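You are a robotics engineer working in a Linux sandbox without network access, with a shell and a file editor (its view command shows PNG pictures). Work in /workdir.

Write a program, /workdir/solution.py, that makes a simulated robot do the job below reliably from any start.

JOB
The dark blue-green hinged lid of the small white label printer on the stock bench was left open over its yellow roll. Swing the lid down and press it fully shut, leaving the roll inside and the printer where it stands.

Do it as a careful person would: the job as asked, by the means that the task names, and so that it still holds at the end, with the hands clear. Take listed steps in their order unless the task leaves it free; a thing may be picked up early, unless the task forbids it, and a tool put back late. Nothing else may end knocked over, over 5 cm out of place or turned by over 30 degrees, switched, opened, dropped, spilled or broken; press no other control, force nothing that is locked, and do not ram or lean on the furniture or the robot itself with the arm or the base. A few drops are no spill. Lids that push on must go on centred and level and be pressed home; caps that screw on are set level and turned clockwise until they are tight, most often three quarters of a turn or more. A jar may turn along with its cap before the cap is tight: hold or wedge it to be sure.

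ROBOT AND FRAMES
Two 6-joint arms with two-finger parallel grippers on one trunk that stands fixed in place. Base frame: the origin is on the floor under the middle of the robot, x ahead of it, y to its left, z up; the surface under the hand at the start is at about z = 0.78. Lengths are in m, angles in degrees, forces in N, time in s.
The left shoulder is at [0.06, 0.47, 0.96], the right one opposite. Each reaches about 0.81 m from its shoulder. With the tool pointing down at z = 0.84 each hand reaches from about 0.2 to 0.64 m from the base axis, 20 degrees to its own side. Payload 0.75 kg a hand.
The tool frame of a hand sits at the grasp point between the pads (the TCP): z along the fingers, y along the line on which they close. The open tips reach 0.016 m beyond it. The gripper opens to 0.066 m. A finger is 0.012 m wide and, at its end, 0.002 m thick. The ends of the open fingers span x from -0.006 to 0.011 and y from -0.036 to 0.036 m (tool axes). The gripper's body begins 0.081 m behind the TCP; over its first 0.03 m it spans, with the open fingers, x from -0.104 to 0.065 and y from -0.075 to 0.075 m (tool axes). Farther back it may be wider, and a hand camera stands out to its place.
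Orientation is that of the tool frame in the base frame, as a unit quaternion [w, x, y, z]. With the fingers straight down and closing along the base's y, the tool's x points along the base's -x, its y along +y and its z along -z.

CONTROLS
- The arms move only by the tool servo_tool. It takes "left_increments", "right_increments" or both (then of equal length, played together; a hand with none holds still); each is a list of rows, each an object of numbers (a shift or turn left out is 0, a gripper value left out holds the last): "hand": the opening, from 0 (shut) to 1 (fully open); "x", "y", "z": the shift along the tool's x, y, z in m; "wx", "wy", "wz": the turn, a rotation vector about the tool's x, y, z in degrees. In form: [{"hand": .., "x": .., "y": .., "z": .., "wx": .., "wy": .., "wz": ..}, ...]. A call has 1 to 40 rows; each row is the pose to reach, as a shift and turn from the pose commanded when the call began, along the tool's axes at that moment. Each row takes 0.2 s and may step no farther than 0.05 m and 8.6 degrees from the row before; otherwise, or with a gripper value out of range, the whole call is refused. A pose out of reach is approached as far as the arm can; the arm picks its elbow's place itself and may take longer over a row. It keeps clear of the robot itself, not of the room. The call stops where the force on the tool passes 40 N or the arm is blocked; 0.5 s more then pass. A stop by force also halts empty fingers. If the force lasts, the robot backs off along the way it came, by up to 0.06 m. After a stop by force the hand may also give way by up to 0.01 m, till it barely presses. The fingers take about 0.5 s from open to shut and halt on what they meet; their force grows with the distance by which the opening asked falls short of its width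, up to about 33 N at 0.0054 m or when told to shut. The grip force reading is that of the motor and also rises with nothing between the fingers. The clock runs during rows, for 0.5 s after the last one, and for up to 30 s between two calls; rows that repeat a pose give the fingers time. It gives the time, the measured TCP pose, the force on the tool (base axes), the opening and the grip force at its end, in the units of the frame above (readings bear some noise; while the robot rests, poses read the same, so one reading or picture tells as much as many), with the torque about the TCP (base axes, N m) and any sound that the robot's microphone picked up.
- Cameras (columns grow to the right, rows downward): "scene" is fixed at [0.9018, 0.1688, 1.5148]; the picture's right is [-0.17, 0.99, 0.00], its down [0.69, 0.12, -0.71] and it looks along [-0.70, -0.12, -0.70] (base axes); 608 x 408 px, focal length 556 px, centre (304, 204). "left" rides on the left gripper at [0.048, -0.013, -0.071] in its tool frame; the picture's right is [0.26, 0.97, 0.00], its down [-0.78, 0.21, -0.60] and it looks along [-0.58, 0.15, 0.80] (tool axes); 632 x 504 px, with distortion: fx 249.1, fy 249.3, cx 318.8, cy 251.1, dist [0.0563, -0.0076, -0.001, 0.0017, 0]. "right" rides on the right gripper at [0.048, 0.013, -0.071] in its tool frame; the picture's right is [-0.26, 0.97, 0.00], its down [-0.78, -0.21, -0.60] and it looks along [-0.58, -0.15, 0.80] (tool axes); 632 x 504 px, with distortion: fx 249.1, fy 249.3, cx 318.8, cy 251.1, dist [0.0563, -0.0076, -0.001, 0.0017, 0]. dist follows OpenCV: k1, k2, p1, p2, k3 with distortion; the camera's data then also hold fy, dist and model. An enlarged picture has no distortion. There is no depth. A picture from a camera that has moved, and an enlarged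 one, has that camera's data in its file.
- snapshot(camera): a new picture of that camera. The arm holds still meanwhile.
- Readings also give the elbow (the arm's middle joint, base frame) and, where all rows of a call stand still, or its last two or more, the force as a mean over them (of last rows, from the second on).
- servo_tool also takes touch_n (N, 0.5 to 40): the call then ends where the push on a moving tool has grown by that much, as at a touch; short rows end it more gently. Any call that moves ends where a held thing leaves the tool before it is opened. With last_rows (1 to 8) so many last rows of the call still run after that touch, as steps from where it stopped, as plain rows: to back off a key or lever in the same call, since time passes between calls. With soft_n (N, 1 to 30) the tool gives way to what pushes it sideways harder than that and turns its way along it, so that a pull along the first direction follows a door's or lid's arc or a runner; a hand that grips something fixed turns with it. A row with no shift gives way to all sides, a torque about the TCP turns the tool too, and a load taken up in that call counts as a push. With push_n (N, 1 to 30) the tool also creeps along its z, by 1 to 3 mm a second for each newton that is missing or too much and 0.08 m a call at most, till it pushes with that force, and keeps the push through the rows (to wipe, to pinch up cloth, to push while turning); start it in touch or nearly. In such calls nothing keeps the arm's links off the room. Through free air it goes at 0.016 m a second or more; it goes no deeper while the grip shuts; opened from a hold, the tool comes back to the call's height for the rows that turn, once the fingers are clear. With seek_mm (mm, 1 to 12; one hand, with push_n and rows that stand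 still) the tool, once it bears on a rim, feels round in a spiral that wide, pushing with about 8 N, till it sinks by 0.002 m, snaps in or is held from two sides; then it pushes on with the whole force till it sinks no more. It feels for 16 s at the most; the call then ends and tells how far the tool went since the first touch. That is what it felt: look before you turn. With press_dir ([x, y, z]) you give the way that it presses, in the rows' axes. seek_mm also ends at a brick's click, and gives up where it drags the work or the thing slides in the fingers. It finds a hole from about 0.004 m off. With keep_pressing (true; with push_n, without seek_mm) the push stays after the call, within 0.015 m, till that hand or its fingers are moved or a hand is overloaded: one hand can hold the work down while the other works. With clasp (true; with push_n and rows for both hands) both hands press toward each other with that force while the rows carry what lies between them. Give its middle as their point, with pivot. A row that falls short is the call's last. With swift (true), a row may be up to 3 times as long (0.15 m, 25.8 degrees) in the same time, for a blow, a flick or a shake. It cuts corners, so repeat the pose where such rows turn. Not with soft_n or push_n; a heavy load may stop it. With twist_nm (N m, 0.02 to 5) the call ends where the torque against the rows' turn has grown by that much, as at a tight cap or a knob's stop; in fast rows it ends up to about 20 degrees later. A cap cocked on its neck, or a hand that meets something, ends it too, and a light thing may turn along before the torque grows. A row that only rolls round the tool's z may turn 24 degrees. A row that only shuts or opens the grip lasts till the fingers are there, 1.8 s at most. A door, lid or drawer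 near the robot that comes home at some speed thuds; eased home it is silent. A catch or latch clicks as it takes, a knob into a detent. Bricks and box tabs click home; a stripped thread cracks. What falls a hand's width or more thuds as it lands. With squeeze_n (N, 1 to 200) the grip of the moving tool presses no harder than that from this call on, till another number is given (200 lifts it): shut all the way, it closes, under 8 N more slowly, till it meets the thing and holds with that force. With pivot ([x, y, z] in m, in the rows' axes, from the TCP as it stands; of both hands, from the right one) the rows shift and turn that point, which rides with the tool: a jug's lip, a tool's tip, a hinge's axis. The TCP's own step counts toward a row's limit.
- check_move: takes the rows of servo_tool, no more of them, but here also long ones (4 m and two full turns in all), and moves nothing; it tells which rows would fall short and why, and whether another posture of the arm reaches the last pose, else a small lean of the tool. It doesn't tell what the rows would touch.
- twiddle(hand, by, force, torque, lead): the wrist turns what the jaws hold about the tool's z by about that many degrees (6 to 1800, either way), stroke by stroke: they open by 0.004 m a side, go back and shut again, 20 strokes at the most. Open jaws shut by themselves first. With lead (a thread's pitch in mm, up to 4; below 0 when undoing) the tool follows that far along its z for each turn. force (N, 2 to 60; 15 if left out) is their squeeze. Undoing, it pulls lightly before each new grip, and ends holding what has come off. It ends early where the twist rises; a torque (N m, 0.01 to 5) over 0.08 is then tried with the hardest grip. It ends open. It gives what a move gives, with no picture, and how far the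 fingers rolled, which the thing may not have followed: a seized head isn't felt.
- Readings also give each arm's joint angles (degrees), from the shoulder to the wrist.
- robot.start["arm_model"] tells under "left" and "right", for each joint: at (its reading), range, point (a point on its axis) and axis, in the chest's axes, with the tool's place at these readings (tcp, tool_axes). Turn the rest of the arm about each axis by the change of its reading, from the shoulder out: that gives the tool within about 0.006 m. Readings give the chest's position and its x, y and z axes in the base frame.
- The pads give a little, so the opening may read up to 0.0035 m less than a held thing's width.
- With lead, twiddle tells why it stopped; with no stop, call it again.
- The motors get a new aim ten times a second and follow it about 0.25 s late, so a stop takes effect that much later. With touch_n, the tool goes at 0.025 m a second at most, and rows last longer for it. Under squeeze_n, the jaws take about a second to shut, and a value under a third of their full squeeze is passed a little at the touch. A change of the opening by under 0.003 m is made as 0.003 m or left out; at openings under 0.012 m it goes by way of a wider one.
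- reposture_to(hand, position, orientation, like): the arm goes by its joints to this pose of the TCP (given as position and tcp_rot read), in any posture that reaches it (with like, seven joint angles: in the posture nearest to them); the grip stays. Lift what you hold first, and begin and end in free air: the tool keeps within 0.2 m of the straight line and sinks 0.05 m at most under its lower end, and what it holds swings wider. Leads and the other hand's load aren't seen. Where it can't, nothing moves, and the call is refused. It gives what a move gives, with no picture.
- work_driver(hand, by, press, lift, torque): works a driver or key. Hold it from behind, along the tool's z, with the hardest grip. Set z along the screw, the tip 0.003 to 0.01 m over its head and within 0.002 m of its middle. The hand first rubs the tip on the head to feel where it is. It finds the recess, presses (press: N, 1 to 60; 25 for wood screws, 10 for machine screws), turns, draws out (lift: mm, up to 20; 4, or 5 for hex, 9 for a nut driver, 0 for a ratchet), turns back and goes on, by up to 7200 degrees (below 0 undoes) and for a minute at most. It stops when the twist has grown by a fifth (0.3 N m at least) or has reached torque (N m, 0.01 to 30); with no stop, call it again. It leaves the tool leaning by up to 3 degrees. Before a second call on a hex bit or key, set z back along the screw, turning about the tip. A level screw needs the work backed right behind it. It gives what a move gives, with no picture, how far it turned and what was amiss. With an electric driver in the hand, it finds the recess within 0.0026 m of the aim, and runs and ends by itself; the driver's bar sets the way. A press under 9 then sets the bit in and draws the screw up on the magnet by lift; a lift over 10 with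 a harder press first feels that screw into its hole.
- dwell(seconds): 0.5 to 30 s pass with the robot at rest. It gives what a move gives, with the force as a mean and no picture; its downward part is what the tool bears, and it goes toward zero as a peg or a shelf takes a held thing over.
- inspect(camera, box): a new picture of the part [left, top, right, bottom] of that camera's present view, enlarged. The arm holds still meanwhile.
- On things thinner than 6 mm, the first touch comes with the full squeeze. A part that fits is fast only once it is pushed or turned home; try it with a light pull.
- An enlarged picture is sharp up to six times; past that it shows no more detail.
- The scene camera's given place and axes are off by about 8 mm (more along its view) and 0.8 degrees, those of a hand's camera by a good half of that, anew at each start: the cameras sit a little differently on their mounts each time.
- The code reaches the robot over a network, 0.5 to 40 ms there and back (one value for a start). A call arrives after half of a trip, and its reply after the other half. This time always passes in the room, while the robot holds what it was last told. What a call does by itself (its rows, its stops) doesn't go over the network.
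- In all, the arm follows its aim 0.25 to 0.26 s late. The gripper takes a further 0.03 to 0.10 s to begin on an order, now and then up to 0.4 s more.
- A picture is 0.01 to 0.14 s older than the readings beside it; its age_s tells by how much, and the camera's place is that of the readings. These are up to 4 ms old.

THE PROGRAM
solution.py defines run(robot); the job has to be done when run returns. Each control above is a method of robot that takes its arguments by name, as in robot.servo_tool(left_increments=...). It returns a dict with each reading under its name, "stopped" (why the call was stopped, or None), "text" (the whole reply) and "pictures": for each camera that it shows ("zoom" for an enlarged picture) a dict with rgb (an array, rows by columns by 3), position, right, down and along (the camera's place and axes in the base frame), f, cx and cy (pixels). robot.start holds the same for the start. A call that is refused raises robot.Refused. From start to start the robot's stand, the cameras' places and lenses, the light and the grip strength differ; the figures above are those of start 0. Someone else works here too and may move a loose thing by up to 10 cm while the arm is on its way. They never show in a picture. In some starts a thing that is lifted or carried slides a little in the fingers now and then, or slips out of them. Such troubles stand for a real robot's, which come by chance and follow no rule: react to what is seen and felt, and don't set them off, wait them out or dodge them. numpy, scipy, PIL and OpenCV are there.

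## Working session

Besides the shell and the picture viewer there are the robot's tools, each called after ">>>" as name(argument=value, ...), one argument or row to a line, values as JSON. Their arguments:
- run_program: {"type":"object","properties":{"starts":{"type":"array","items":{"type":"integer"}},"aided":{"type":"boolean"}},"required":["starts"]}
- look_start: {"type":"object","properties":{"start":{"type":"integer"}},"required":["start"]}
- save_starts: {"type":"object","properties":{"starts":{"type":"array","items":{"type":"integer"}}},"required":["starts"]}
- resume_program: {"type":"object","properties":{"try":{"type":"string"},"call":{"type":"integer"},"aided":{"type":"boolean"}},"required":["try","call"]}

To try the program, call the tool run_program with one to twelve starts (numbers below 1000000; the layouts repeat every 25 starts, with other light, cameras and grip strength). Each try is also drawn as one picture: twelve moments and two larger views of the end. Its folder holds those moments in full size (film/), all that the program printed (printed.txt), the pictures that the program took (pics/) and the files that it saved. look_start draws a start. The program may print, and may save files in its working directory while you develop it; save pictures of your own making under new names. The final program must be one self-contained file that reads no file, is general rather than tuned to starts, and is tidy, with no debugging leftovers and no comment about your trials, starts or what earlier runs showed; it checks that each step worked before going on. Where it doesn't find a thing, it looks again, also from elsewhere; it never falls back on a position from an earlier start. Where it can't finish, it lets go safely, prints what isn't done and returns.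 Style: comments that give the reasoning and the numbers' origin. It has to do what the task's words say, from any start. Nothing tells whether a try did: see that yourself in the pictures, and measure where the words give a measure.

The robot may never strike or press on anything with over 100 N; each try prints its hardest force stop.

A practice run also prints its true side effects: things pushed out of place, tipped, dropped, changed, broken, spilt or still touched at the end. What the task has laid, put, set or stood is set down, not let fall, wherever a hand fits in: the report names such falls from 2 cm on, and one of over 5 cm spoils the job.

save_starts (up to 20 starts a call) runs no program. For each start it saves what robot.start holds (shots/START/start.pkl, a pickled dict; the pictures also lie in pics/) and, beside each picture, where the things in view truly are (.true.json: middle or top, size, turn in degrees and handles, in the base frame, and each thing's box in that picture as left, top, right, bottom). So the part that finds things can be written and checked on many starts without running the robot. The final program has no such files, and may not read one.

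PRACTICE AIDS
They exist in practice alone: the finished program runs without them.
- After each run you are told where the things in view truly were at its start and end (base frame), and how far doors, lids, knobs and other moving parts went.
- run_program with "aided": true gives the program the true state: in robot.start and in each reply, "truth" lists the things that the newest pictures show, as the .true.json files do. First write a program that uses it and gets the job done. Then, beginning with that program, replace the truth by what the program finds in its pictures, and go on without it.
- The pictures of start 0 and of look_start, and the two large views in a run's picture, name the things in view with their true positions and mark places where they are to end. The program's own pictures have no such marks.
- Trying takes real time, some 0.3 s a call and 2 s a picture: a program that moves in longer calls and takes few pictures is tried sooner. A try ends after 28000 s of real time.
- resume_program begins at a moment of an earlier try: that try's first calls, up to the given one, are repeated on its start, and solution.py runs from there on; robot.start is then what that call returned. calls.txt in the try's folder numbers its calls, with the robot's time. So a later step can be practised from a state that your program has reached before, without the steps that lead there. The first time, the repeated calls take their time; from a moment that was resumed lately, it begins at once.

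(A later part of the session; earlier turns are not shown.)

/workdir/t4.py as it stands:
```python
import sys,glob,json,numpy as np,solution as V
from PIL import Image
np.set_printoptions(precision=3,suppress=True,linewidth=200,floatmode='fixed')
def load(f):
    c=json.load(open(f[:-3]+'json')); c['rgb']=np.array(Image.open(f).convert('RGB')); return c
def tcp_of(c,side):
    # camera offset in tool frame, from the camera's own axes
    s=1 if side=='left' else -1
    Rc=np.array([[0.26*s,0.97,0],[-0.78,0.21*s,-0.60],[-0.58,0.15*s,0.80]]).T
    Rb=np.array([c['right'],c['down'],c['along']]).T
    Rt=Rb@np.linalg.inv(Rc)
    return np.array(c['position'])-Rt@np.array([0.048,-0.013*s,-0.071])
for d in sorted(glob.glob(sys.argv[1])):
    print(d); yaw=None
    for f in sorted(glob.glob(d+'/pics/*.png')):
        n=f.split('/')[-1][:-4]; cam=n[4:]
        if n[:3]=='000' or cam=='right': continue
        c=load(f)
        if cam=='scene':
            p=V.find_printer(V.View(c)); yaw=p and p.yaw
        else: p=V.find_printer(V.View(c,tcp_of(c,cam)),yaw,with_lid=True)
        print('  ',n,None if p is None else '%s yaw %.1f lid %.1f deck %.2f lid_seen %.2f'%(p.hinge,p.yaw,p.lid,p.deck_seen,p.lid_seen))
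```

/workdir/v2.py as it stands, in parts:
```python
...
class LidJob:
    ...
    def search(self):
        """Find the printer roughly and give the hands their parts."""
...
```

>>> run_program(
  starts=[2019,3120,4221,5322,6423,7524,8600,91234,123457,345678,567890,987654],
)

```text
start 2019: the program ran to its end; ended at 33 s after 28 calls; force stops 0; side effects: none; picture: runs/013_start2019/film.png
truly, at the start (base frame, m): printer lid middle [0.572, 0.05, 0.906], turned to 100.1 degrees (shut 0.0, open 105.0); print key middle [0.389, 0.02, 0.851], slid to -0.0 (shut 0.0, open 0.004); printer power switch middle [0.389, 0.072, 0.856], slid to 0.014 (shut 0.0, open 0.014); label printer middle [0.438, 0.05, 0.815], turned -90.0 degrees; label roll middle [0.483, 0.05, 0.826], turned 0.0 degrees; surface spray trigger middle [0.548, 0.26, 1.005], turned to -0.0 degrees (shut 0.0, open 20.0); sponge middle [0.58, -0.115, 0.796]; surface spray middle [0.585, 0.26, 0.915], turned 0.0 degrees; label printer cord middle [0.556, 0.137, 0.796]
truly, at the end (base frame, m): printer lid middle [0.484, 0.05, 0.872], turned to -0.0 degrees (shut 0.0, open 105.0); surface spray trigger middle [0.548, 0.26, 1.005], turned to -0.0 degrees (shut 0.0, open 20.0); printer power switch middle [0.389, 0.072, 0.856], slid to 0.014 (shut 0.0, open 0.014); print key middle [0.389, 0.02, 0.852], slid to -0.0 (shut 0.0, open 0.004); label printer middle [0.438, 0.05, 0.815], turned -90.0 degrees; surface spray middle [0.585, 0.26, 0.915], turned 0.0 degrees; label printer cord middle [0.556, 0.137, 0.796]; kitchen scale tare button middle [0.549, -0.315, 0.799], slid to -0.0 (shut 0.0, open 0.002); sponge middle [0.58, -0.115, 0.796]
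truly, parts that move: printer lid turns from 0 (shut) to 105 (open) degrees: 100.1 at the start, -0 to 100.1 on the way, -0 at the end; print key slides from 0 (shut) to 4 (open) mm: -0 at the start, -0 to -0 on the way, -0 at the end; printer power switch slides from 0 (shut) to 14 (open) mm: 14 at the start, 14 to 14 on the way, 14 at the end; surface spray trigger turns from 0 (shut) to 20 (open) degrees: -0 at the start, -0 to -0 on the way, -0 at the end; kitchen scale tare button slides from 0 (shut) to 2 (open) mm: -0 at the start, -0 to -0 on the way, -0 at the end; top drawer slides from 0 (shut) to 475 (open) mm: 0 at the start, 0 to 0 on the way, 0 at the end; second drawer slides from 0 (shut) to 475 (open) mm: 0 at the start, 0 to 0 on the way, 0 at the end
The lid stands at 99.7 degrees.
The lid stands at 11.0 degrees.
The lid stands at 0.4 degrees.
The lid is shut and its catch clicked.

start 3120: the program ran to its end; ended at 38 s after 35 calls; force stops 0; side effects: none; picture: runs/013_start3120/film.png
truly, at the start (base frame, m): printer lid middle [0.572, 0.05, 0.906], turned to 100.1 degrees (shut 0.0, open 105.0); printer power switch middle [0.389, 0.072, 0.856], slid to 0.014 (shut 0.0, open 0.014); surface spray trigger middle [0.548, 0.26, 1.005], turned to -0.0 degrees (shut 0.0, open 20.0); print key middle [0.389, 0.02, 0.851], slid to -0.0 (shut 0.0, open 0.004); label printer middle [0.438, 0.05, 0.815], turned -90.0 degrees; label roll middle [0.483, 0.05, 0.826], turned 0.0 degrees; surface spray middle [0.585, 0.26, 0.915], turned 0.0 degrees; label printer cord middle [0.556, 0.137, 0.796]; label printer plug middle [0.64, 0.18, 0.801], turned -91.0 degrees; sponge middle [0.58, -0.115, 0.796]
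truly, at the end (base frame, m): printer lid middle [0.485, 0.049, 0.872], turned to -0.0 degrees (shut 0.0, open 105.0); surface spray trigger middle [0.548, 0.26, 1.005], turned to -0.0 degrees (shut 0.0, open 20.0); printer power switch middle [0.39, 0.071, 0.856], slid to 0.014 (shut 0.0, open 0.014); print key middle [0.39, 0.019, 0.851], slid to -0.0 (shut 0.0, open 0.004); label printer middle [0.439, 0.049, 0.815], turned -90.0 degrees; surface spray middle [0.585, 0.26, 0.915], turned 0.0 degrees; kitchen scale tare button middle [0.549, -0.315, 0.799], slid to -0.0 (shut 0.0, open 0.002); label printer cord middle [0.556, 0.137, 0.796]
truly, parts that move: printer lid turns from 0 (shut) to 105 (open) degrees: 100.1 at the start, -0 to 100.1 on the way, -0 at the end; printer power switch slides from 0 (shut) to 14 (open) mm: 14 at the start, 14 to 14 on the way, 14 at the end; surface spray trigger turns from 0 (shut) to 20 (open) degrees: -0 at the start, -0 to -0 on the way, -0 at the end; print key slides from 0 (shut) to 4 (open) mm: -0 at the start, -0 to -0 on the way, -0 at the end; kitchen scale tare button slides from 0 (shut) to 2 (open) mm: -0 at the start, -0 to -0 on the way, -0 at the end; top drawer slides from 0 (shut) to 475 (open) mm: 0 at the start, 0 to 0 on the way, 0 at the end; second drawer slides from 0 (shut) to 475 (open) mm: 0 at the start, 0 to 0 on the way, 0 at the end
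The lid stands at 99.8 degrees.
The lid stands at 11.0 degrees.
The lid stands at 0.2 degrees.
The lid is shut and its catch clicked.

start 4221: the program ran to its end; ended at 35 s after 31 calls; force stops 0; side effects: none; picture: runs/013_start4221/film.png
truly, at the start (base frame, m): printer lid middle [0.572, 0.05, 0.906], turned to 100.1 degrees (shut 0.0, open 105.0); print key middle [0.389, 0.02, 0.851], slid to -0.0 (shut 0.0, open 0.004); printer power switch middle [0.389, 0.072, 0.856], slid to 0.014 (shut 0.0, open 0.014); surface spray trigger middle [0.548, 0.26, 1.005], turned to -0.0 degrees (shut 0.0, open 20.0); label printer middle [0.438, 0.05, 0.815], turned -90.0 degrees; label roll middle [0.483, 0.05, 0.826], turned 0.0 degrees; sponge middle [0.58, -0.115, 0.796]; surface spray middle [0.585, 0.26, 0.915], turned 0.0 degrees; label printer cord middle [0.556, 0.137, 0.796]; kitchen scale tare button middle [0.549, -0.315, 0.799], slid to -0.0 (shut 0.0, open 0.002)
truly, at the end (base frame, m): printer lid middle [0.484, 0.05, 0.872], turned to -0.0 degrees (shut 0.0, open 105.0); surface spray trigger middle [0.548, 0.26, 1.005], turned to -0.0 degrees (shut 0.0, open 20.0); printer power switch middle [0.389, 0.072, 0.856], slid to 0.014 (shut 0.0, open 0.014); print key middle [0.389, 0.02, 0.852], slid to -0.0 (shut 0.0, open 0.004); label printer middle [0.438, 0.05, 0.815], turned -90.0 degrees; surface spray middle [0.585, 0.26, 0.915], turned 0.0 degrees; label printer cord middle [0.556, 0.137, 0.796]; kitchen scale tare button middle [0.549, -0.315, 0.799], slid to -0.0 (shut 0.0, open 0.002); sponge middle [0.58, -0.115, 0.796]
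truly, parts that move: printer lid turns from 0 (shut) to 105 (open) degrees: 100.1 at the start, -0 to 100.1 on the way, -0 at the end; print key slides from 0 (shut) to 4 (open) mm: -0 at the start, -0 to -0 on the way, -0 at the end; printer power switch slides from 0 (shut) to 14 (open) mm: 14 at the start, 14 to 14 on the way, 14 at the end; surface spray trigger turns from 0 (shut) to 20 (open) degrees: -0 at the start, -0 to -0 on the way, -0 at the end; kitchen scale tare button slides from 0 (shut) to 2 (open) mm: -0 at the start, -0 to -0 on the way, -0 at the end; top drawer slides from 0 (shut) to 475 (open) mm: 0 at the start, 0 to 0 on the way, 0 at the end; second drawer slides from 0 (shut) to 475 (open) mm: 0 at the start, 0 to 0 on the way, 0 at the end
The lid stands at 99.9 degrees.
The lid stands at 10.5 degrees.
The lid stands at 0.3 degrees.
The lid is shut and its catch clicked.

start 5322: the program ran to its end; ended at 37 s after 33 calls; force stops 0; side effects: none; picture: runs/013_start5322/film.png
truly, at the start (base frame, m): printer lid middle [0.572, 0.05, 0.906], turned to 100.1 degrees (shut 0.0, open 105.0); print key middle [0.389, 0.02, 0.851], slid to -0.0 (shut 0.0, open 0.004); surface spray trigger middle [0.548, 0.26, 1.005], turned to -0.0 degrees (shut 0.0, open 20.0); printer power switch middle [0.389, 0.072, 0.856], slid to 0.014 (shut 0.0, open 0.014); label printer middle [0.438, 0.05, 0.815], turned -90.0 degrees; label roll middle [0.483, 0.05, 0.826], turned 0.0 degrees; surface spray middle [0.585, 0.26, 0.915], turned 0.0 degrees; sponge middle [0.58, -0.115, 0.796]; label printer cord middle [0.556, 0.137, 0.796]; kitchen scale tare button middle [0.549, -0.315, 0.799], slid to -0.0 (shut 0.0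, open 0.002)
truly, at the end (base frame, m): printer lid middle [0.484, 0.05, 0.872], turned to -0.0 degrees (shut 0.0, open 105.0); surface spray trigger middle [0.548, 0.26, 1.005], turned to -0.0 degrees (shut 0.0, open 20.0); printer power switch middle [0.389, 0.072, 0.856], slid to 0.014 (shut 0.0, open 0.014); print key middle [0.389, 0.02, 0.852], slid to -0.0 (shut 0.0, open 0.004); label printer middle [0.438, 0.05, 0.815], turned -90.0 degrees; surface spray middle [0.585, 0.26, 0.915], turned 0.0 degrees; kitchen scale tare button middle [0.549, -0.315, 0.799], slid to -0.0 (shut 0.0, open 0.002); label printer cord middle [0.556, 0.137, 0.796]; sponge middle [0.58, -0.115, 0.796]
truly, parts that move: printer lid turns from 0 (shut) to 105 (open) degrees: 100.1 at the start, -0 to 100.1 on the way, -0 at the end; print key slides from 0 (shut) to 4 (open) mm: -0 at the start, -0 to -0 on the way, -0 at the end; surface spray trigger turns from 0 (shut) to 20 (open) degrees: -0 at the start, -0 to -0 on the way, -0 at the end; printer power switch slides from 0 (shut) to 14 (open) mm: 14 at the start, 14 to 14 on the way, 14 at the end; kitchen scale tare button slides from 0 (shut) to 2 (open) mm: -0 at the start, -0 to -0 on the way, -0 at the end; top drawer slides from 0 (shut) to 475 (open) mm: 0 at the start, 0 to 0 on the way, 0 at the end; second drawer slides from 0 (shut) to 475 (open) mm: 0 at the start, 0 to 0 on the way, 0 at the end
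The lid stands at 99.6 degrees.
The lid stands at 12.3 degrees.
The lid stands at -0.1 degrees.
The lid is shut and its catch clicked.

start 6423: the program ran to its end; ended at 35 s after 30 calls; force stops 0; side effects: none; picture: runs/013_start6423/film.png
truly, at the start (base frame, m): printer lid middle [0.572, 0.05, 0.906], turned to 100.1 degrees (shut 0.0, open 105.0); print key middle [0.389, 0.02, 0.851], slid to -0.0 (shut 0.0, open 0.004); printer power switch middle [0.389, 0.072, 0.856], slid to 0.014 (shut 0.0, open 0.014); surface spray trigger middle [0.548, 0.26, 1.005], turned to -0.0 degrees (shut 0.0, open 20.0); label printer middle [0.438, 0.05, 0.815], turned -90.0 degrees; label roll middle [0.483, 0.05, 0.826], turned 0.0 degrees; surface spray middle [0.585, 0.26, 0.915], turned 0.0 degrees; sponge middle [0.58, -0.115, 0.796]; label printer cord middle [0.556, 0.137, 0.796]; kitchen scale tare button middle [0.549, -0.315, 0.799], slid to -0.0 (shut 0.0, open 0.002)
truly, at the end (base frame, m): printer lid middle [0.484, 0.05, 0.872], turned to -0.0 degrees (shut 0.0, open 105.0); surface spray trigger middle [0.548, 0.26, 1.005], turned to -0.0 degrees (shut 0.0, open 20.0); printer power switch middle [0.389, 0.072, 0.856], slid to 0.014 (shut 0.0, open 0.014); print key middle [0.389, 0.02, 0.852], slid to -0.0 (shut 0.0, open 0.004); label printer middle [0.438, 0.05, 0.815], turned -90.0 degrees; surface spray middle [0.585, 0.26, 0.915], turned 0.0 degrees; kitchen scale tare button middle [0.549, -0.315, 0.799], slid to -0.0 (shut 0.0, open 0.002); label printer cord middle [0.556, 0.137, 0.796]; sponge middle [0.58, -0.115, 0.796]
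truly, parts that move: printer lid turns from 0 (shut) to 105 (open) degrees: 100.1 at the start, -0 to 100.1 on the way, -0 at the end; print key slides from 0 (shut) to 4 (open) mm: -0 at the start, -0 to -0 on the way, -0 at the end; printer power switch slides from 0 (shut) to 14 (open) mm: 14 at the start, 14 to 14 on the way, 14 at the end; surface spray trigger turns from 0 (shut) to 20 (open) degrees: -0 at the start, -0 to -0 on the way, -0 at the end; kitchen scale tare button slides from 0 (shut) to 2 (open) mm: -0 at the start, -0 to -0 on the way, -0 at the end; top drawer slides from 0 (shut) to 475 (open) mm: 0 at the start, 0 to 0 on the way, 0 at the end; second drawer slides from 0 (shut) to 475 (open) mm: 0 at the start, 0 to 0 on the way, 0 at the end
The lid stands at 100.3 degrees.
The lid stands at 5.7 degrees.
The lid stands at -0.4 degrees.
The lid is shut and its catch clicked.

start 7524: the program ran to its end; ended at 38 s after 36 calls; force stops 0; side effects: none; picture: runs/013_start7524/film.png
truly, at the start (base frame, m): printer lid middle [0.572, 0.05, 0.906], turned to 100.1 degrees (shut 0.0, open 105.0); printer power switch middle [0.389, 0.072, 0.856], slid to 0.014 (shut 0.0, open 0.014); surface spray trigger middle [0.548, 0.26, 1.005], turned to -0.0 degrees (shut 0.0, open 20.0); print key middle [0.389, 0.02, 0.851], slid to -0.0 (shut 0.0, open 0.004); label printer middle [0.438, 0.05, 0.815], turned -90.0 degrees; label roll middle [0.483, 0.05, 0.826], turned 0.0 degrees; surface spray middle [0.585, 0.26, 0.915], turned 0.0 degrees; label printer cord middle [0.556, 0.137, 0.796]; label printer plug middle [0.64, 0.18, 0.801], turned -91.0 degrees; sponge middle [0.58, -0.115, 0.796]
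truly, at the end (base frame, m): printer lid middle [0.484, 0.05, 0.872], turned to -0.0 degrees (shut 0.0, open 105.0); surface spray trigger middle [0.548, 0.26, 1.005], turned to -0.0 degrees (shut 0.0, open 20.0); printer power switch middle [0.389, 0.072, 0.856], slid to 0.014 (shut 0.0, open 0.014); print key middle [0.389, 0.02, 0.852], slid to -0.0 (shut 0.0, open 0.004); label printer middle [0.438, 0.05, 0.815], turned -90.0 degrees; surface spray middle [0.585, 0.26, 0.915], turned 0.0 degrees; kitchen scale tare button middle [0.549, -0.315, 0.799], slid to -0.0 (shut 0.0, open 0.002); label printer cord middle [0.556, 0.137, 0.796]
truly, parts that move: printer lid turns from 0 (shut) to 105 (open) degrees: 100.1 at the start, -0 to 100.1 on the way, -0 at the end; printer power switch slides from 0 (shut) to 14 (open) mm: 14 at the start, 14 to 14 on the way, 14 at the end; surface spray trigger turns from 0 (shut) to 20 (open) degrees: -0 at the start, -0 to -0 on the way, -0 at the end; print key slides from 0 (shut) to 4 (open) mm: -0 at the start, -0 to -0 on the way, -0 at the end; kitchen scale tare button slides from 0 (shut) to 2 (open) mm: -0 at the start, -0 to -0 on the way, -0 at the end; top drawer slides from 0 (shut) to 475 (open) mm: 0 at the start, 0 to 0 on the way, 0 at the end; second drawer slides from 0 (shut) to 475 (open) mm: 0 at the start, 0 to 0 on the way, 0 at the end
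The lid stands at 100.2 degrees.
The lid stands at 12.3 degrees.
The lid stands at 0.3 degrees.
The lid is shut and its catch clicked.

start 8600: the program ran to its end; ended at 33 s after 28 calls; force stops 0; side effects: none; picture: runs/013_start8600/film.png
truly, at the start (base frame, m): printer lid middle [0.572, 0.1, 0.906], turned to 100.1 degrees (shut 0.0, open 105.0); print key middle [0.389, 0.07, 0.851], slid to -0.0 (shut 0.0, open 0.004); printer power switch middle [0.389, 0.122, 0.856], slid to 0.014 (shut 0.0, open 0.014); surface spray trigger middle [0.548, 0.31, 1.005], turned to -0.0 degrees (shut 0.0, open 20.0); label printer middle [0.438, 0.1, 0.815], turned -90.0 degrees; label roll middle [0.483, 0.1, 0.826], turned 0.0 degrees; surface spray middle [0.585, 0.31, 0.915], turned 0.0 degrees; sponge middle [0.58, -0.065, 0.796]; label printer cord middle [0.556, 0.187, 0.796]; kitchen scale tare button middle [0.549, -0.265, 0.799], slid to -0.0 (shut 0.0, open 0.002)
truly, at the end (base frame, m): printer lid middle [0.484, 0.1, 0.872], turned to -0.0 degrees (shut 0.0, open 105.0); printer power switch middle [0.389, 0.122, 0.856], slid to 0.014 (shut 0.0, open 0.014); surface spray trigger middle [0.548, 0.31, 1.005], turned to -0.0 degrees (shut 0.0, open 20.0); print key middle [0.389, 0.07, 0.852], slid to -0.0 (shut 0.0, open 0.004); label printer middle [0.438, 0.1, 0.815], turned -90.0 degrees; surface spray middle [0.585, 0.31, 0.915], turned 0.0 degrees; label printer cord middle [0.556, 0.187, 0.796]; kitchen scale tare button middle [0.549, -0.265, 0.799], slid to -0.0 (shut 0.0, open 0.002)
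truly, parts that move: printer lid turns from 0 (shut) to 105 (open) degrees: 100.1 at the start, -0 to 100.1 on the way, -0 at the end; print key slides from 0 (shut) to 4 (open) mm: -0 at the start, -0 to -0 on the way, -0 at the end; printer power switch slides from 0 (shut) to 14 (open) mm: 14 at the start, 14 to 14 on the way, 14 at the end; surface spray trigger turns from 0 (shut) to 20 (open) degrees: -0 at the start, -0 to -0 on the way, -0 at the end; kitchen scale tare button slides from 0 (shut) to 2 (open) mm: -0 at the start, -0 to -0 on the way, -0 at the end; top drawer slides from 0 (shut) to 475 (open) mm: 0 at the start, 0 to 0 on the way, 0 at the end; second drawer slides from 0 (shut) to 475 (open) mm: 0 at the start, 0 to 0 on the way, 0 at the end
The lid stands at 100.5 degrees.
The lid stands at 8.3 degrees.
The lid stands at 0.4 degrees.
The lid is shut and its catch clicked.

start 91234: the program ran to its end; ended at 34 s after 29 calls; force stops 0; side effects: none; picture: runs/013_start91234/film.png
truly, at the start (base frame, m): printer lid middle [0.572, 0.1, 0.906], turned to 100.1 degrees (shut 0.0, open 105.0); print key middle [0.389, 0.07, 0.851], slid to -0.0 (shut 0.0, open 0.004); printer power switch middle [0.389, 0.122, 0.856], slid to 0.014 (shut 0.0, open 0.014); surface spray trigger middle [0.548, 0.31, 1.005], turned to -0.0 degrees (shut 0.0, open 20.0); label printer middle [0.438, 0.1, 0.815], turned -90.0 degrees; label roll middle [0.483, 0.1, 0.826], turned 0.0 degrees; sponge middle [0.58, -0.065, 0.796]; kitchen scale tare button middle [0.549, -0.265, 0.799], slid to -0.0 (shut 0.0, open 0.002); surface spray middle [0.585, 0.31, 0.915], turned 0.0 degrees
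truly, at the end (base frame, m): printer lid middle [0.484, 0.1, 0.872], turned to -0.0 degrees (shut 0.0, open 105.0); printer power switch middle [0.389, 0.122, 0.856], slid to 0.014 (shut 0.0, open 0.014); print key middle [0.389, 0.07, 0.852], slid to -0.0 (shut 0.0, open 0.004); surface spray trigger middle [0.548, 0.31, 1.005], turned to -0.0 degrees (shut 0.0, open 20.0); label printer middle [0.438, 0.1, 0.815], turned -90.0 degrees; surface spray middle [0.585, 0.31, 0.915], turned 0.0 degrees; kitchen scale tare button middle [0.549, -0.265, 0.799], slid to -0.0 (shut 0.0, open 0.002); label printer cord middle [0.556, 0.187, 0.796]
truly, parts that move: printer lid turns from 0 (shut) to 105 (open) degrees: 100.1 at the start, -0 to 100.1 on the way, -0 at the end; print key slides from 0 (shut) to 4 (open) mm: -0 at the start, -0 to -0 on the way, -0 at the end; printer power switch slides from 0 (shut) to 14 (open) mm: 14 at the start, 14 to 14 on the way, 14 at the end; surface spray trigger turns from 0 (shut) to 20 (open) degrees: -0 at the start, -0 to -0 on the way, -0 at the end; kitchen scale tare button slides from 0 (shut) to 2 (open) mm: -0 at the start, -0 to -0 on the way, -0 at the end; top drawer slides from 0 (shut) to 475 (open) mm: 0 at the start, 0 to 0 on the way, 0 at the end; second drawer slides from 0 (shut) to 475 (open) mm: 0 at the start, 0 to 0 on the way, 0 at the end
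The lid stands at 100.6 degrees.
The lid stands at 7.6 degrees.
The lid stands at -0.2 degrees.
The lid is shut and its catch clicked.

start 123457: the program ran to its end; ended at 34 s after 30 calls; force stops 0; side effects: none; picture: runs/013_start123457/film.png
truly, at the start (base frame, m): printer lid middle [0.522, 0.05, 0.906], turned to 100.1 degrees (shut 0.0, open 105.0); printer power switch middle [0.339, 0.072, 0.856], slid to 0.014 (shut 0.0, open 0.014); print key middle [0.339, 0.02, 0.851], slid to -0.0 (shut 0.0, open 0.004); surface spray trigger middle [0.498, 0.26, 1.005], turned to -0.0 degrees (shut 0.0, open 20.0); label printer middle [0.388, 0.05, 0.815], turned -90.0 degrees; label roll middle [0.433, 0.05, 0.826], turned 0.0 degrees; surface spray middle [0.535, 0.26, 0.915], turned 0.0 degrees; label printer cord middle [0.506, 0.137, 0.796]; sponge middle [0.53, -0.115, 0.796]; label printer plug middle [0.59, 0.18, 0.801], turned -91.0 degrees; kitchen scale tare button middle [0.499, -0.315, 0.799], slid to -0.0 (shut 0.0, open 0.002); top drawer middle [0.461, 0.055, 0.671], slid to 0.0 (shut 0.0, open 0.475)
truly, at the end (base frame, m): printer lid middle [0.434, 0.05, 0.872], turned to -0.0 degrees (shut 0.0, open 105.0); surface spray trigger middle [0.498, 0.26, 1.005], turned to -0.0 degrees (shut 0.0, open 20.0); printer power switch middle [0.339, 0.072, 0.856], slid to 0.014 (shut 0.0, open 0.014); print key middle [0.339, 0.02, 0.852], slid to -0.0 (shut 0.0, open 0.004); label printer middle [0.388, 0.05, 0.815], turned -90.0 degrees; surface spray middle [0.535, 0.26, 0.915], turned 0.0 degrees; kitchen scale tare button middle [0.499, -0.315, 0.799], slid to -0.0 (shut 0.0, open 0.002); label printer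 cord middle [0.506, 0.137, 0.796]; sponge middle [0.53, -0.115, 0.796]; label printer plug middle [0.59, 0.18, 0.801], turned -91.0 degrees; kitchen scale middle [0.585, -0.26, 0.789], turned -90.0 degrees; soft roll pack middle [0.515, -0.425, 0.794], turned -82.0 degrees
truly, parts that move: printer lid turns from 0 (shut) to 105 (open) degrees: 100.1 at the start, 0 to 100.1 on the way, -0 at the end; printer power switch slides from 0 (shut) to 14 (open) mm: 14 at the start, 14 to 14 on the way, 14 at the end; print key slides from 0 (shut) to 4 (open) mm: -0 at the start, -0 to -0 on the way, -0 at the end; surface spray trigger turns from 0 (shut) to 20 (open) degrees: -0 at the start, -0 to -0 on the way, -0 at the end; kitchen scale tare button slides from 0 (shut) to 2 (open) mm: -0 at the start, -0 to -0 on the way, -0 at the end; top drawer slides from 0 (shut) to 475 (open) mm: 0 at the start, 0 to 0 on the way, 0 at the end
The lid stands at 99.8 degrees.
The lid stands at 12.5 degrees.
The lid stands at 0.5 degrees.
The lid is shut and its catch clicked.

start 345678: the program ran to its end; ended at 34 s after 30 calls; force stops 0; side effects: none; picture: runs/013_start345678/film.png
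truly, at the start (base frame, m): printer lid middle [0.572, 0.1, 0.906], turned to 100.1 degrees (shut 0.0, open 105.0); surface spray trigger middle [0.548, 0.31, 1.005], turned to -0.0 degrees (shut 0.0, open 20.0); print key middle [0.389, 0.07, 0.851], slid to -0.0 (shut 0.0, open 0.004); printer power switch middle [0.389, 0.122, 0.856], slid to 0.014 (shut 0.0, open 0.014); surface spray middle [0.585, 0.31, 0.915], turned 0.0 degrees; label printer middle [0.438, 0.1, 0.815], turned -90.0 degrees; label roll middle [0.483, 0.1, 0.826], turned 0.0 degrees; label printer cord middle [0.556, 0.187, 0.796]; label printer plug middle [0.64, 0.23, 0.801], turned -91.0 degrees; sponge middle [0.58, -0.065, 0.796]
truly, at the end (base frame, m): printer lid middle [0.484, 0.1, 0.872], turned to -0.0 degrees (shut 0.0, open 105.0); printer power switch middle [0.389, 0.122, 0.856], slid to 0.014 (shut 0.0, open 0.014); surface spray trigger middle [0.548, 0.31, 1.005], turned to -0.0 degrees (shut 0.0, open 20.0); print key middle [0.389, 0.07, 0.852], slid to -0.0 (shut 0.0, open 0.004); label printer middle [0.438, 0.1, 0.815], turned -90.0 degrees; surface spray middle [0.585, 0.31, 0.915], turned 0.0 degrees; kitchen scale tare button middle [0.549, -0.265, 0.799], slid to -0.0 (shut 0.0, open 0.002); label printer cord middle [0.556, 0.187, 0.796]
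truly, parts that move: printer lid turns from 0 (shut) to 105 (open) degrees: 100.1 at the start, -0 to 100.1 on the way, -0 at the end; surface spray trigger turns from 0 (shut) to 20 (open) degrees: -0 at the start, -0 to -0 on the way, -0 at the end; print key slides from 0 (shut) to 4 (open) mm: -0 at the start, -0 to -0 on the way, -0 at the end; printer power switch slides from 0 (shut) to 14 (open) mm: 14 at the start, 14 to 14 on the way, 14 at the end; top drawer slides from 0 (shut) to 475 (open) mm: 0 at the start, 0 to 0 on the way, 0 at the end; kitchen scale tare button slides from 0 (shut) to 2 (open) mm: -0 at the start, -0 to -0 on the way, -0 at the end; second drawer slides from 0 (shut) to 475 (open) mm: 0 at the start, 0 to 0 on the way, 0 at the end
The lid stands at 100.7 degrees.
The lid stands at 6.7 degrees.
The lid stands at 0.2 degrees.
The lid is shut and its catch clicked.

start 567890: the program ran to its end; ended at 37 s after 32 calls; force stops 0; side effects: none; picture: runs/013_start567890/film.png
truly, at the start (base frame, m): printer lid middle [0.572, 0.05, 0.906], turned to 100.1 degrees (shut 0.0, open 105.0); surface spray trigger middle [0.548, 0.26, 1.005], turned to -0.0 degrees (shut 0.0, open 20.0); print key middle [0.389, 0.02, 0.851], slid to -0.0 (shut 0.0, open 0.004); printer power switch middle [0.389, 0.072, 0.856], slid to 0.014 (shut 0.0, open 0.014); surface spray middle [0.585, 0.26, 0.915], turned 0.0 degrees; label printer middle [0.438, 0.05, 0.815], turned -90.0 degrees; label roll middle [0.483, 0.05, 0.826], turned 0.0 degrees; label printer cord middle [0.556, 0.137, 0.796]; label printer plug middle [0.64, 0.18, 0.801], turned -91.0 degrees; sponge middle [0.58, -0.115, 0.796]
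truly, at the end (base frame, m): printer lid middle [0.484, 0.05, 0.872], turned to -0.0 degrees (shut 0.0, open 105.0); surface spray trigger middle [0.548, 0.26, 1.005], turned to -0.0 degrees (shut 0.0, open 20.0); printer power switch middle [0.389, 0.072, 0.856], slid to 0.014 (shut 0.0, open 0.014); print key middle [0.389, 0.02, 0.852], slid to -0.0 (shut 0.0, open 0.004); label printer middle [0.438, 0.05, 0.815], turned -90.0 degrees; surface spray middle [0.585, 0.26, 0.915], turned 0.0 degrees; kitchen scale tare button middle [0.549, -0.315, 0.799], slid to -0.0 (shut 0.0, open 0.002); label printer cord middle [0.556, 0.137, 0.796]; sponge middle [0.58, -0.115, 0.796]
truly, parts that move: printer lid turns from 0 (shut) to 105 (open) degrees: 100.1 at the start, -0 to 100.1 on the way, -0 at the end; surface spray trigger turns from 0 (shut) to 20 (open) degrees: -0 at the start, -0 to -0 on the way, -0 at the end; print key slides from 0 (shut) to 4 (open) mm: -0 at the start, -0 to -0 on the way, -0 at the end; printer power switch slides from 0 (shut) to 14 (open) mm: 14 at the start, 14 to 14 on the way, 14 at the end; kitchen scale tare button slides from 0 (shut) to 2 (open) mm: -0 at the start, -0 to -0 on the way, -0 at the end; top drawer slides from 0 (shut) to 475 (open) mm: 0 at the start, 0 to 0 on the way, 0 at the end; second drawer slides from 0 (shut) to 475 (open) mm: 0 at the start, 0 to 0 on the way, 0 at the end
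The lid stands at 100.0 degrees.
The lid stands at 7.6 degrees.
The lid stands at 0.4 degrees.
The lid is shut and its catch clicked.

start 987654: the program ran to its end; ended at 35 s after 31 calls; force stops 0; side effects: none; picture: runs/013_start987654/film.png
truly, at the start (base frame, m): printer lid middle [0.522, 0.05, 0.906], turned to 100.1 degrees (shut 0.0, open 105.0); print key middle [0.339, 0.02, 0.851], slid to -0.0 (shut 0.0, open 0.004); printer power switch middle [0.339, 0.072, 0.856], slid to 0.014 (shut 0.0, open 0.014); surface spray trigger middle [0.498, 0.26, 1.005], turned to -0.0 degrees (shut 0.0, open 20.0); label printer middle [0.388, 0.05, 0.815], turned -90.0 degrees; label roll middle [0.433, 0.05, 0.826], turned 0.0 degrees; sponge middle [0.53, -0.115, 0.796]; surface spray middle [0.535, 0.26, 0.915], turned 0.0 degrees; label printer cord middle [0.506, 0.137, 0.796]; kitchen scale tare button middle [0.499, -0.315, 0.799], slid to -0.0 (shut 0.0, open 0.002)
truly, at the end (base frame, m): printer lid middle [0.434, 0.05, 0.872], turned to -0.0 degrees (shut 0.0, open 105.0); surface spray trigger middle [0.498, 0.26, 1.005], turned to -0.0 degrees (shut 0.0, open 20.0); printer power switch middle [0.339, 0.072, 0.856], slid to 0.014 (shut 0.0, open 0.014); print key middle [0.339, 0.02, 0.852], slid to -0.0 (shut 0.0, open 0.004); surface spray middle [0.535, 0.26, 0.915], turned 0.0 degrees; label printer middle [0.388, 0.05, 0.815], turned -90.0 degrees; kitchen scale tare button middle [0.499, -0.315, 0.799], slid to -0.0 (shut 0.0, open 0.002); label printer cord middle [0.506, 0.137, 0.796]; sponge middle [0.53, -0.115, 0.796]; kitchen scale middle [0.585, -0.26, 0.789], turned -90.0 degrees; soft roll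 pack middle [0.515, -0.425, 0.794], turned -82.0 degrees
truly, parts that move: printer lid turns from 0 (shut) to 105 (open) degrees: 100.1 at the start, -0 to 100.1 on the way, -0 at the end; print key slides from 0 (shut) to 4 (open) mm: -0 at the start, -0 to -0 on the way, -0 at the end; printer power switch slides from 0 (shut) to 14 (open) mm: 14 at the start, 14 to 14 on the way, 14 at the end; surface spray trigger turns from 0 (shut) to 20 (open) degrees: -0 at the start, -0 to -0 on the way, -0 at the end; kitchen scale tare button slides from 0 (shut) to 2 (open) mm: -0 at the start, -0 to -0 on the way, -0 at the end; top drawer slides from 0 (shut) to 475 (open) mm: 0 at the start, 0 to 0 on the way, 0 at the end
The lid stands at 100.6 degrees.
The lid stands at 8.6 degrees.
The lid stands at 0.0 degrees.
The lid is shut and its catch clicked.
```

View /workdir/runs/013_start3120/film.png

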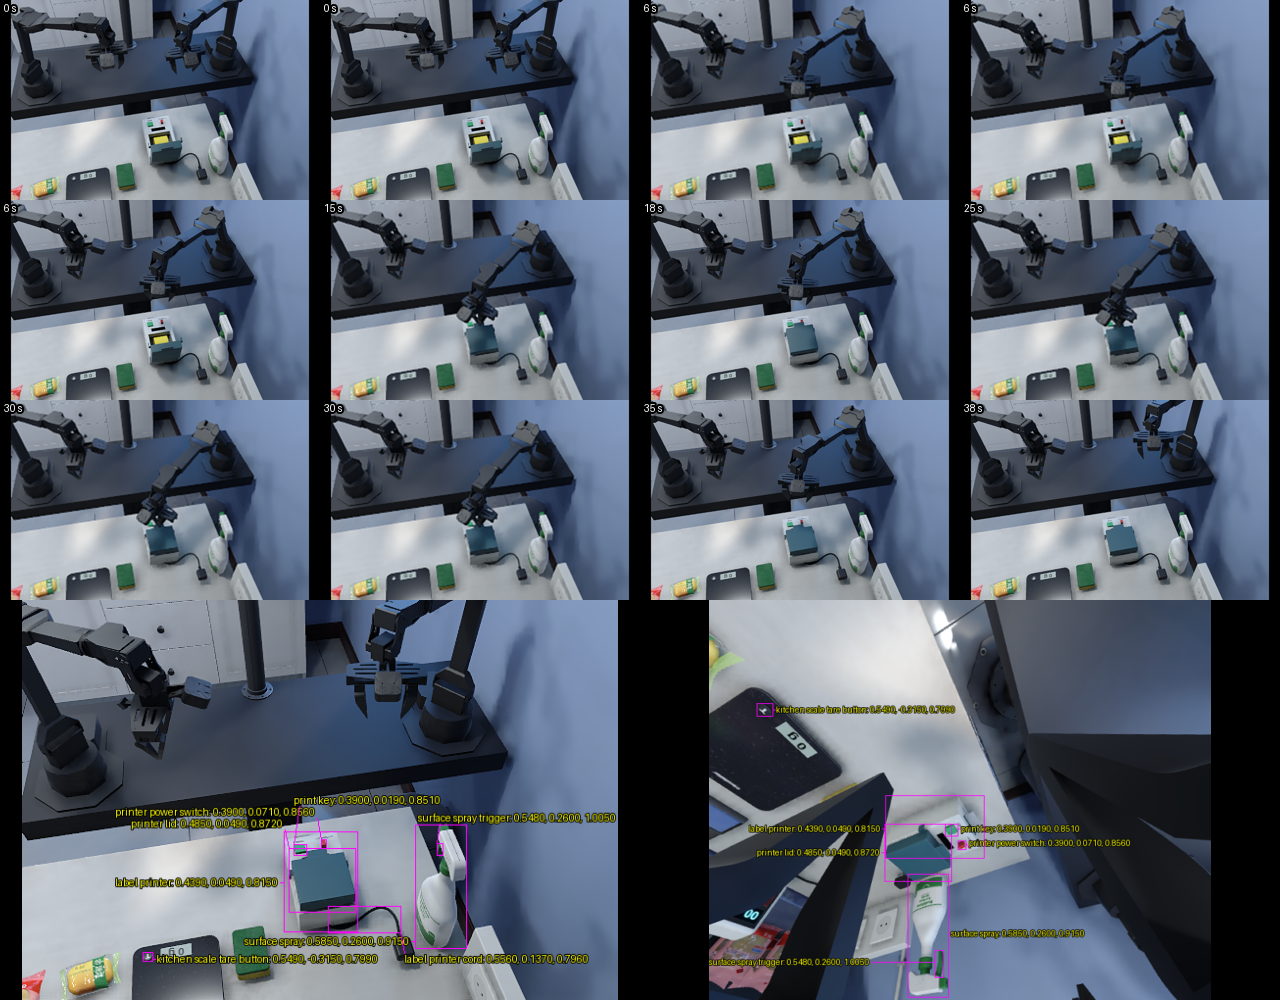

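```bash
cd /workdir && python3 - <<'EOF'
import glob,re
for d in sorted(glob.glob('runs/013_*')):
    s=''.join('S' if 'snapshot' in l else 'm' for l in open(d+'/calls.txt'))
    m=re.search(r'S(m+)SSSm+$',s)
    print(d,s,'press steps',m and len(m.group(1))-2)
EOF
python3 t4.py 'runs/013_*' | grep left | awk '{print $NF}' | sort -n | head -5 | xargs
```

```text
runs/013_start123457 SmmmSSSmSmmmmSSSmmSmmmmmmmSSSm press steps 5
runs/013_start2019 SmmmSSSmSmmmmSSSmmSmmmmmSSSm press steps 3
runs/013_start3120 SmmSSSmSmmmmSSSmmmSmmmmmmmmmmmmSSSm press steps 10
runs/013_start345678 SmmmSSSmSmmmmSSSmmSmmmmmmSSSmm press steps 4
runs/013_start4221 SmmmSSSmSmmmmSSSmmSmmmmmmmmSSSm press steps 6
runs/013_start5322 SmmmSSSmSmmmmSSSmmmSmmmmmmmmmSSSm press steps 7
runs/013_start567890 SmmmSSSmSmmmmSSSmmSmmmmmmmmSSSmm press steps 6
runs/013_start6423 SmmmSSSmSmmmmSSSmmSmmmmmmSSSmm press steps 4
runs/013_start7524 SmmSSSmSmmmmSSSmmmSmmmmmmmmmmmmmSSSm press steps 11
runs/013_start8600 SmmmSSSmSmmmmSSSmmmSmmmSSSmm press steps 1
runs/013_start91234 SmmmSSSmSmmmmSSSmmSmmmmmSSSmm press steps 3
runs/013_start987654 SmmmSSSmSmmmmSSSmmSmmmmmmmmSSSm press steps 6
0.54 0.56 0.62 0.62 0.63
```

```bash
cd /workdir && cat v2.py harness.txt > solution.py
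```

```text
(no output)
```

>>> run_program(
  starts=[7524,3120],
  aided=true,
)

```text
start 7524: the program ran to its end; ended at 35 s after 34 calls; force stops 0; side effects: none; picture: runs/014_start7524/film.png
truly, at the start (base frame, m): printer lid middle [0.572, 0.05, 0.906], turned to 100.1 degrees (shut 0.0, open 105.0); printer power switch middle [0.389, 0.072, 0.856], slid to 0.014 (shut 0.0, open 0.014); surface spray trigger middle [0.548, 0.26, 1.005], turned to -0.0 degrees (shut 0.0, open 20.0); print key middle [0.389, 0.02, 0.851], slid to -0.0 (shut 0.0, open 0.004); label printer middle [0.438, 0.05, 0.815], turned -90.0 degrees; label roll middle [0.483, 0.05, 0.826], turned 0.0 degrees; surface spray middle [0.585, 0.26, 0.915], turned 0.0 degrees; label printer cord middle [0.556, 0.137, 0.796]; label printer plug middle [0.64, 0.18, 0.801], turned -91.0 degrees; sponge middle [0.58, -0.115, 0.796]
truly, at the end (base frame, m): printer lid middle [0.484, 0.05, 0.872], turned to -0.0 degrees (shut 0.0, open 105.0); surface spray trigger middle [0.548, 0.26, 1.005], turned to -0.0 degrees (shut 0.0, open 20.0); printer power switch middle [0.389, 0.072, 0.856], slid to 0.014 (shut 0.0, open 0.014); print key middle [0.389, 0.02, 0.852], slid to -0.0 (shut 0.0, open 0.004); label printer middle [0.438, 0.05, 0.815], turned -90.0 degrees; surface spray middle [0.585, 0.26, 0.915], turned 0.0 degrees; kitchen scale tare button middle [0.549, -0.315, 0.799], slid to -0.0 (shut 0.0, open 0.002); label printer cord middle [0.556, 0.137, 0.796]
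truly, parts that move: printer lid turns from 0 (shut) to 105 (open) degrees: 100.1 at the start, -0 to 100.1 on the way, -0 at the end; printer power switch slides from 0 (shut) to 14 (open) mm: 14 at the start, 14 to 14 on the way, 14 at the end; surface spray trigger turns from 0 (shut) to 20 (open) degrees: -0 at the start, -0 to -0 on the way, -0 at the end; print key slides from 0 (shut) to 4 (open) mm: -0 at the start, -0 to -0 on the way, -0 at the end; kitchen scale tare button slides from 0 (shut) to 2 (open) mm: -0 at the start, -0 to -0 on the way, -0 at the end; top drawer slides from 0 (shut) to 475 (open) mm: 0 at the start, 0 to 0 on the way, 0 at the end; second drawer slides from 0 (shut) to 475 (open) mm: 0 at the start, 0 to 0 on the way, 0 at the end
The lid stands at 100.3 degrees.
The lid stands at 12.2 degrees.
  press 0.103 tip [0.439 0.049 0.973] F [-22.7, 23.9, -10.9] None None
  press 0.103 tip [0.439 0.049 0.932] F [17.2, -20.1, 6.0] None None
  press 0.103 tip [0.441 0.05  0.934] F [22.7, -24.7, 5.5] None None
  press 0.103 tip [0.434 0.051 0.886] F [19.9, -21.2, 3.1] None None
  press 0.103 tip [0.434 0.051 0.886] F [19.3, -20.3, 4.4] None None
  press 0.103 tip [0.434 0.05  0.885] F [16.6, -17.8, 6.6] None None
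  press 0.103 tip [0.434 0.05  0.885] F [14.3, -16.5, 8.7] None None
  press 0.103 tip [0.435 0.05  0.885] F [12.9, -15.0, 11.6] None None
  press 0.103 tip [0.435 0.05  0.885] F [11.1, -12.6, 13.5] None None
  press 0.103 tip [0.435 0.05  0.884] F [9.1, -10.8, 15.0] None None
  press 0.103 tip [0.435 0.049 0.884] F [6.6, -7.5, 18.4] None None
  press 0.103 tip [0.435 0.049 0.882] F [4.0, -4.8, 17.0] click None
The lid stands at 0.2 degrees.
The lid is shut and its catch clicked.

start 3120: the program ran to its end; ended at 37 s after 35 calls; force stops 0; side effects: none; picture: runs/014_start3120/film.png
truly, at the start (base frame, m): printer lid middle [0.572, 0.05, 0.906], turned to 100.1 degrees (shut 0.0, open 105.0); printer power switch middle [0.389, 0.072, 0.856], slid to 0.014 (shut 0.0, open 0.014); surface spray trigger middle [0.548, 0.26, 1.005], turned to -0.0 degrees (shut 0.0, open 20.0); print key middle [0.389, 0.02, 0.851], slid to -0.0 (shut 0.0, open 0.004); label printer middle [0.438, 0.05, 0.815], turned -90.0 degrees; label roll middle [0.483, 0.05, 0.826], turned 0.0 degrees; surface spray middle [0.585, 0.26, 0.915], turned 0.0 degrees; label printer cord middle [0.556, 0.137, 0.796]; label printer plug middle [0.64, 0.18, 0.801], turned -91.0 degrees; sponge middle [0.58, -0.115, 0.796]
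truly, at the end (base frame, m): printer lid middle [0.485, 0.049, 0.872], turned to -0.0 degrees (shut 0.0, open 105.0); surface spray trigger middle [0.548, 0.26, 1.005], turned to -0.0 degrees (shut 0.0, open 20.0); printer power switch middle [0.39, 0.071, 0.856], slid to 0.014 (shut 0.0, open 0.014); print key middle [0.39, 0.019, 0.851], slid to -0.0 (shut 0.0, open 0.004); label printer middle [0.439, 0.049, 0.815], turned -90.0 degrees; surface spray middle [0.585, 0.26, 0.915], turned 0.0 degrees; kitchen scale tare button middle [0.549, -0.315, 0.799], slid to -0.0 (shut 0.0, open 0.002); label printer cord middle [0.557, 0.136, 0.796]; sponge middle [0.58, -0.115, 0.796]
truly, parts that move: printer lid turns from 0 (shut) to 105 (open) degrees: 100.1 at the start, -0 to 100.1 on the way, -0 at the end; printer power switch slides from 0 (shut) to 14 (open) mm: 14 at the start, 14 to 14 on the way, 14 at the end; surface spray trigger turns from 0 (shut) to 20 (open) degrees: -0 at the start, -0 to -0 on the way, -0 at the end; print key slides from 0 (shut) to 4 (open) mm: -0 at the start, -0 to -0 on the way, -0 at the end; kitchen scale tare button slides from 0 (shut) to 2 (open) mm: -0 at the start, -0 to -0 on the way, -0 at the end; top drawer slides from 0 (shut) to 475 (open) mm: 0 at the start, 0 to 0 on the way, 0 at the end; second drawer slides from 0 (shut) to 475 (open) mm: 0 at the start, 0 to 0 on the way, 0 at the end
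The lid stands at 100.4 degrees.
The lid stands at 10.6 degrees.
  press 0.103 tip [0.437 0.051 0.971] F [-19.9, 22.1, -9.1] None None
  press 0.103 tip [0.437 0.052 0.927] F [19.1, -21.2, 5.2] None None
  press 0.103 tip [0.439 0.053 0.932] F [22.0, -25.1, 4.9] None None
  press 0.103 tip [0.435 0.054 0.888] F [19.3, -21.1, 3.3] None None
  press 0.103 tip [0.435 0.054 0.888] F [17.7, -19.1, 5.8] None None
  press 0.103 tip [0.435 0.054 0.888] F [14.8, -15.1, 8.5] None None
  press 0.103 tip [0.435 0.054 0.887] F [12.4, -13.4, 10.6] None None
  press 0.103 tip [0.435 0.054 0.887] F [11.4, -11.3, 12.2] None None
  press 0.103 tip [0.435 0.054 0.887] F [7.8, -9.2, 16.0] None None
  press 0.103 tip [0.436 0.054 0.887] F [6.5, -6.9, 16.7] None None
  press 0.103 tip [0.436 0.054 0.886] F [5.4, -5.3, 18.8] None None
  press 0.103 tip [0.436 0.053 0.886] F [3.1, -3.3, 21.2] None None
  press 0.103 tip [0.436 0.053 0.883] F [4.1, -2.3, 21.0] click None
The lid stands at 0.3 degrees.
The lid is shut and its catch clicked.
```

```bash
cd /workdir && cp v2.py solution.py
```

```text
(no output)
```

```bash
cd /workdir && cmp solution.py v2.py && cmp solution.py runs/013_start3120/solution.py && echo "solution.py is the clean file used in run 013"; grep -n -i -E "harness|fake|open\(|truth" solution.py; ls runs | tail -5; sed -n '396,425p;454,522p' solution.py
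```

```text
solution.py is the clean file used in run 013
013_start8600
013_start91234
013_start987654
014_start3120
014_start7524
        self.watcher.go_to_rest(bearing(keys - self.watcher.rest))
        return printer

    def look(self, printer):
        """Measure the printer and its lid from above the keys."""
        faint = []
        # From the first place the whole printer shows between the open fingers, whose
        # tips are 0.03 higher than the open lid. It comes twice, since one picture may
        # only serve to correct the aim; then follow a flatter view and a higher one.
        for x, z in ((-0.14, 0.15), (-0.14, 0.15), (-0.22, 0.14), (-0.16, 0.19)):
            tip = placed((x, 0.0, z), printer.hinge, printer.yaw)
            self.worker.move([self.worker.pose_at(tip, printer.yaw)], opening=1.0)
            self.watched = find_printer(self.watcher.view())
            # The fixed camera tells the yaw better than the hand knows its own.
            overview = find_printer(self.scene_view())
            seen = find_printer(self.worker.view(), overview and overview.yaw, with_lid=True)
            if seen is None:
                printer = self.search()
                continue
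            if np.linalg.norm(seen.hinge - printer.hinge) < 0.04 and seen.deck_seen > 0.7:
                if seen.lid_seen > 0.45:
                    return seen
                faint.append(seen)
            printer = seen
        # Edge-on or in glare the lid shows little outline: then the views must agree.
        angles = [seen.lid for seen in faint]
        if len(angles) < 3 or np.ptp(angles) > 5:
            raise Setback("no clear view of the lid")
        return faint[-1]._replace(lid=np.median(angles))

        hand.move([behind], step=0.015)
        hand.settle(behind)
        hand.move(arc, step=0.012)

    def press(self, printer, out):
        """Push down `out` from the hinge, harder and harder, until the catch clicks."""
        hand = self.worker
        spot, rotation = hand.pose_at(by_lid(printer, out, LID_TOP, 0))
        above = by_lid(printer, out, LID_TOP, max(printer.lid, 0)) + [0, 0, 0.03]
        hand.move([(above + [0, 0, 0.03], rotation)], opening=0.0)
        hand.move([(above, rotation)], step=0.012)
        hand.settle((above, rotation), within=0.009)
        self.check_unmoved()
        hand.heard_click = False
        # The soft joints yield 1 to 2.5 mm to each newton, so a step adds 4 at most.
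        for depth in np.arange(0.0, 0.062, 0.004):
            try:
                hand.move([(spot - [0, 0, depth], rotation)], step=0.008)
            except Stopped:
                return  # as hard as the arm will press
            if hand.heard_click or hand.reading[hand.side + "_force"][2] > MAX_PUSH:
                return
            # The switch's top is 0.017 under the lid's: stop short of that on a miss.
            astray = hand.tip() - spot
            if astray[2] < -0.010 or np.linalg.norm(astray[:2]) > 0.015:
                raise Setback("the fingertips are not on the lid")

    def do(self):
        """Look, take the step that the lid's angle calls for, and look again."""
        printer, presses = self.search(), 0
        for _ in range(ROUNDS):
            try:
                self.worker.lift(printer.hinge[2] + 0.11)
                printer = self.look(printer)
                print(f"The lid stands at {printer.lid:.1f} degrees.")
                # Lying on the catch and shut look much alike: with no click, press twice.
                if printer.lid < SHUT_ANGLE and (self.worker.heard_click or presses >= 2):
                    return
                if printer.lid > LOW_ANGLE:
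                    self.swing(printer)
                elif presses < PRESSES:
                    # First on the lid's edge; then out on the tab, for more leverage.
                    self.press(printer, 0.113 if presses else 0.103)
                    presses += 1
                else:
                    break
            except Setback as setback:
                print(f"Trying again: {setback}.")
                self.worker.lift(printer.hinge[2] + 0.17)
        raise CannotFinish("the lid was not seen to lie flush")

    def withdraw(self):
        if self.worker is not None:
            self.worker.lift(HINGE_Z + 0.15)
            self.worker.go_to_rest(0.0)


def run(robot):
    job = LidJob(robot)
    try:
        job.do()
        print("The lid is shut" + (" and its catch clicked." if job.worker.heard_click else "."))
    except (CannotFinish, Setback, robot.Refused) as trouble:
        print(f"Not done, the lid may not be shut: {trouble}.")
    try:
        job.withdraw()
    except (CannotFinish, Setback, robot.Refused) as trouble:
        print(f"The hand could not go back to rest: {trouble}.")
```

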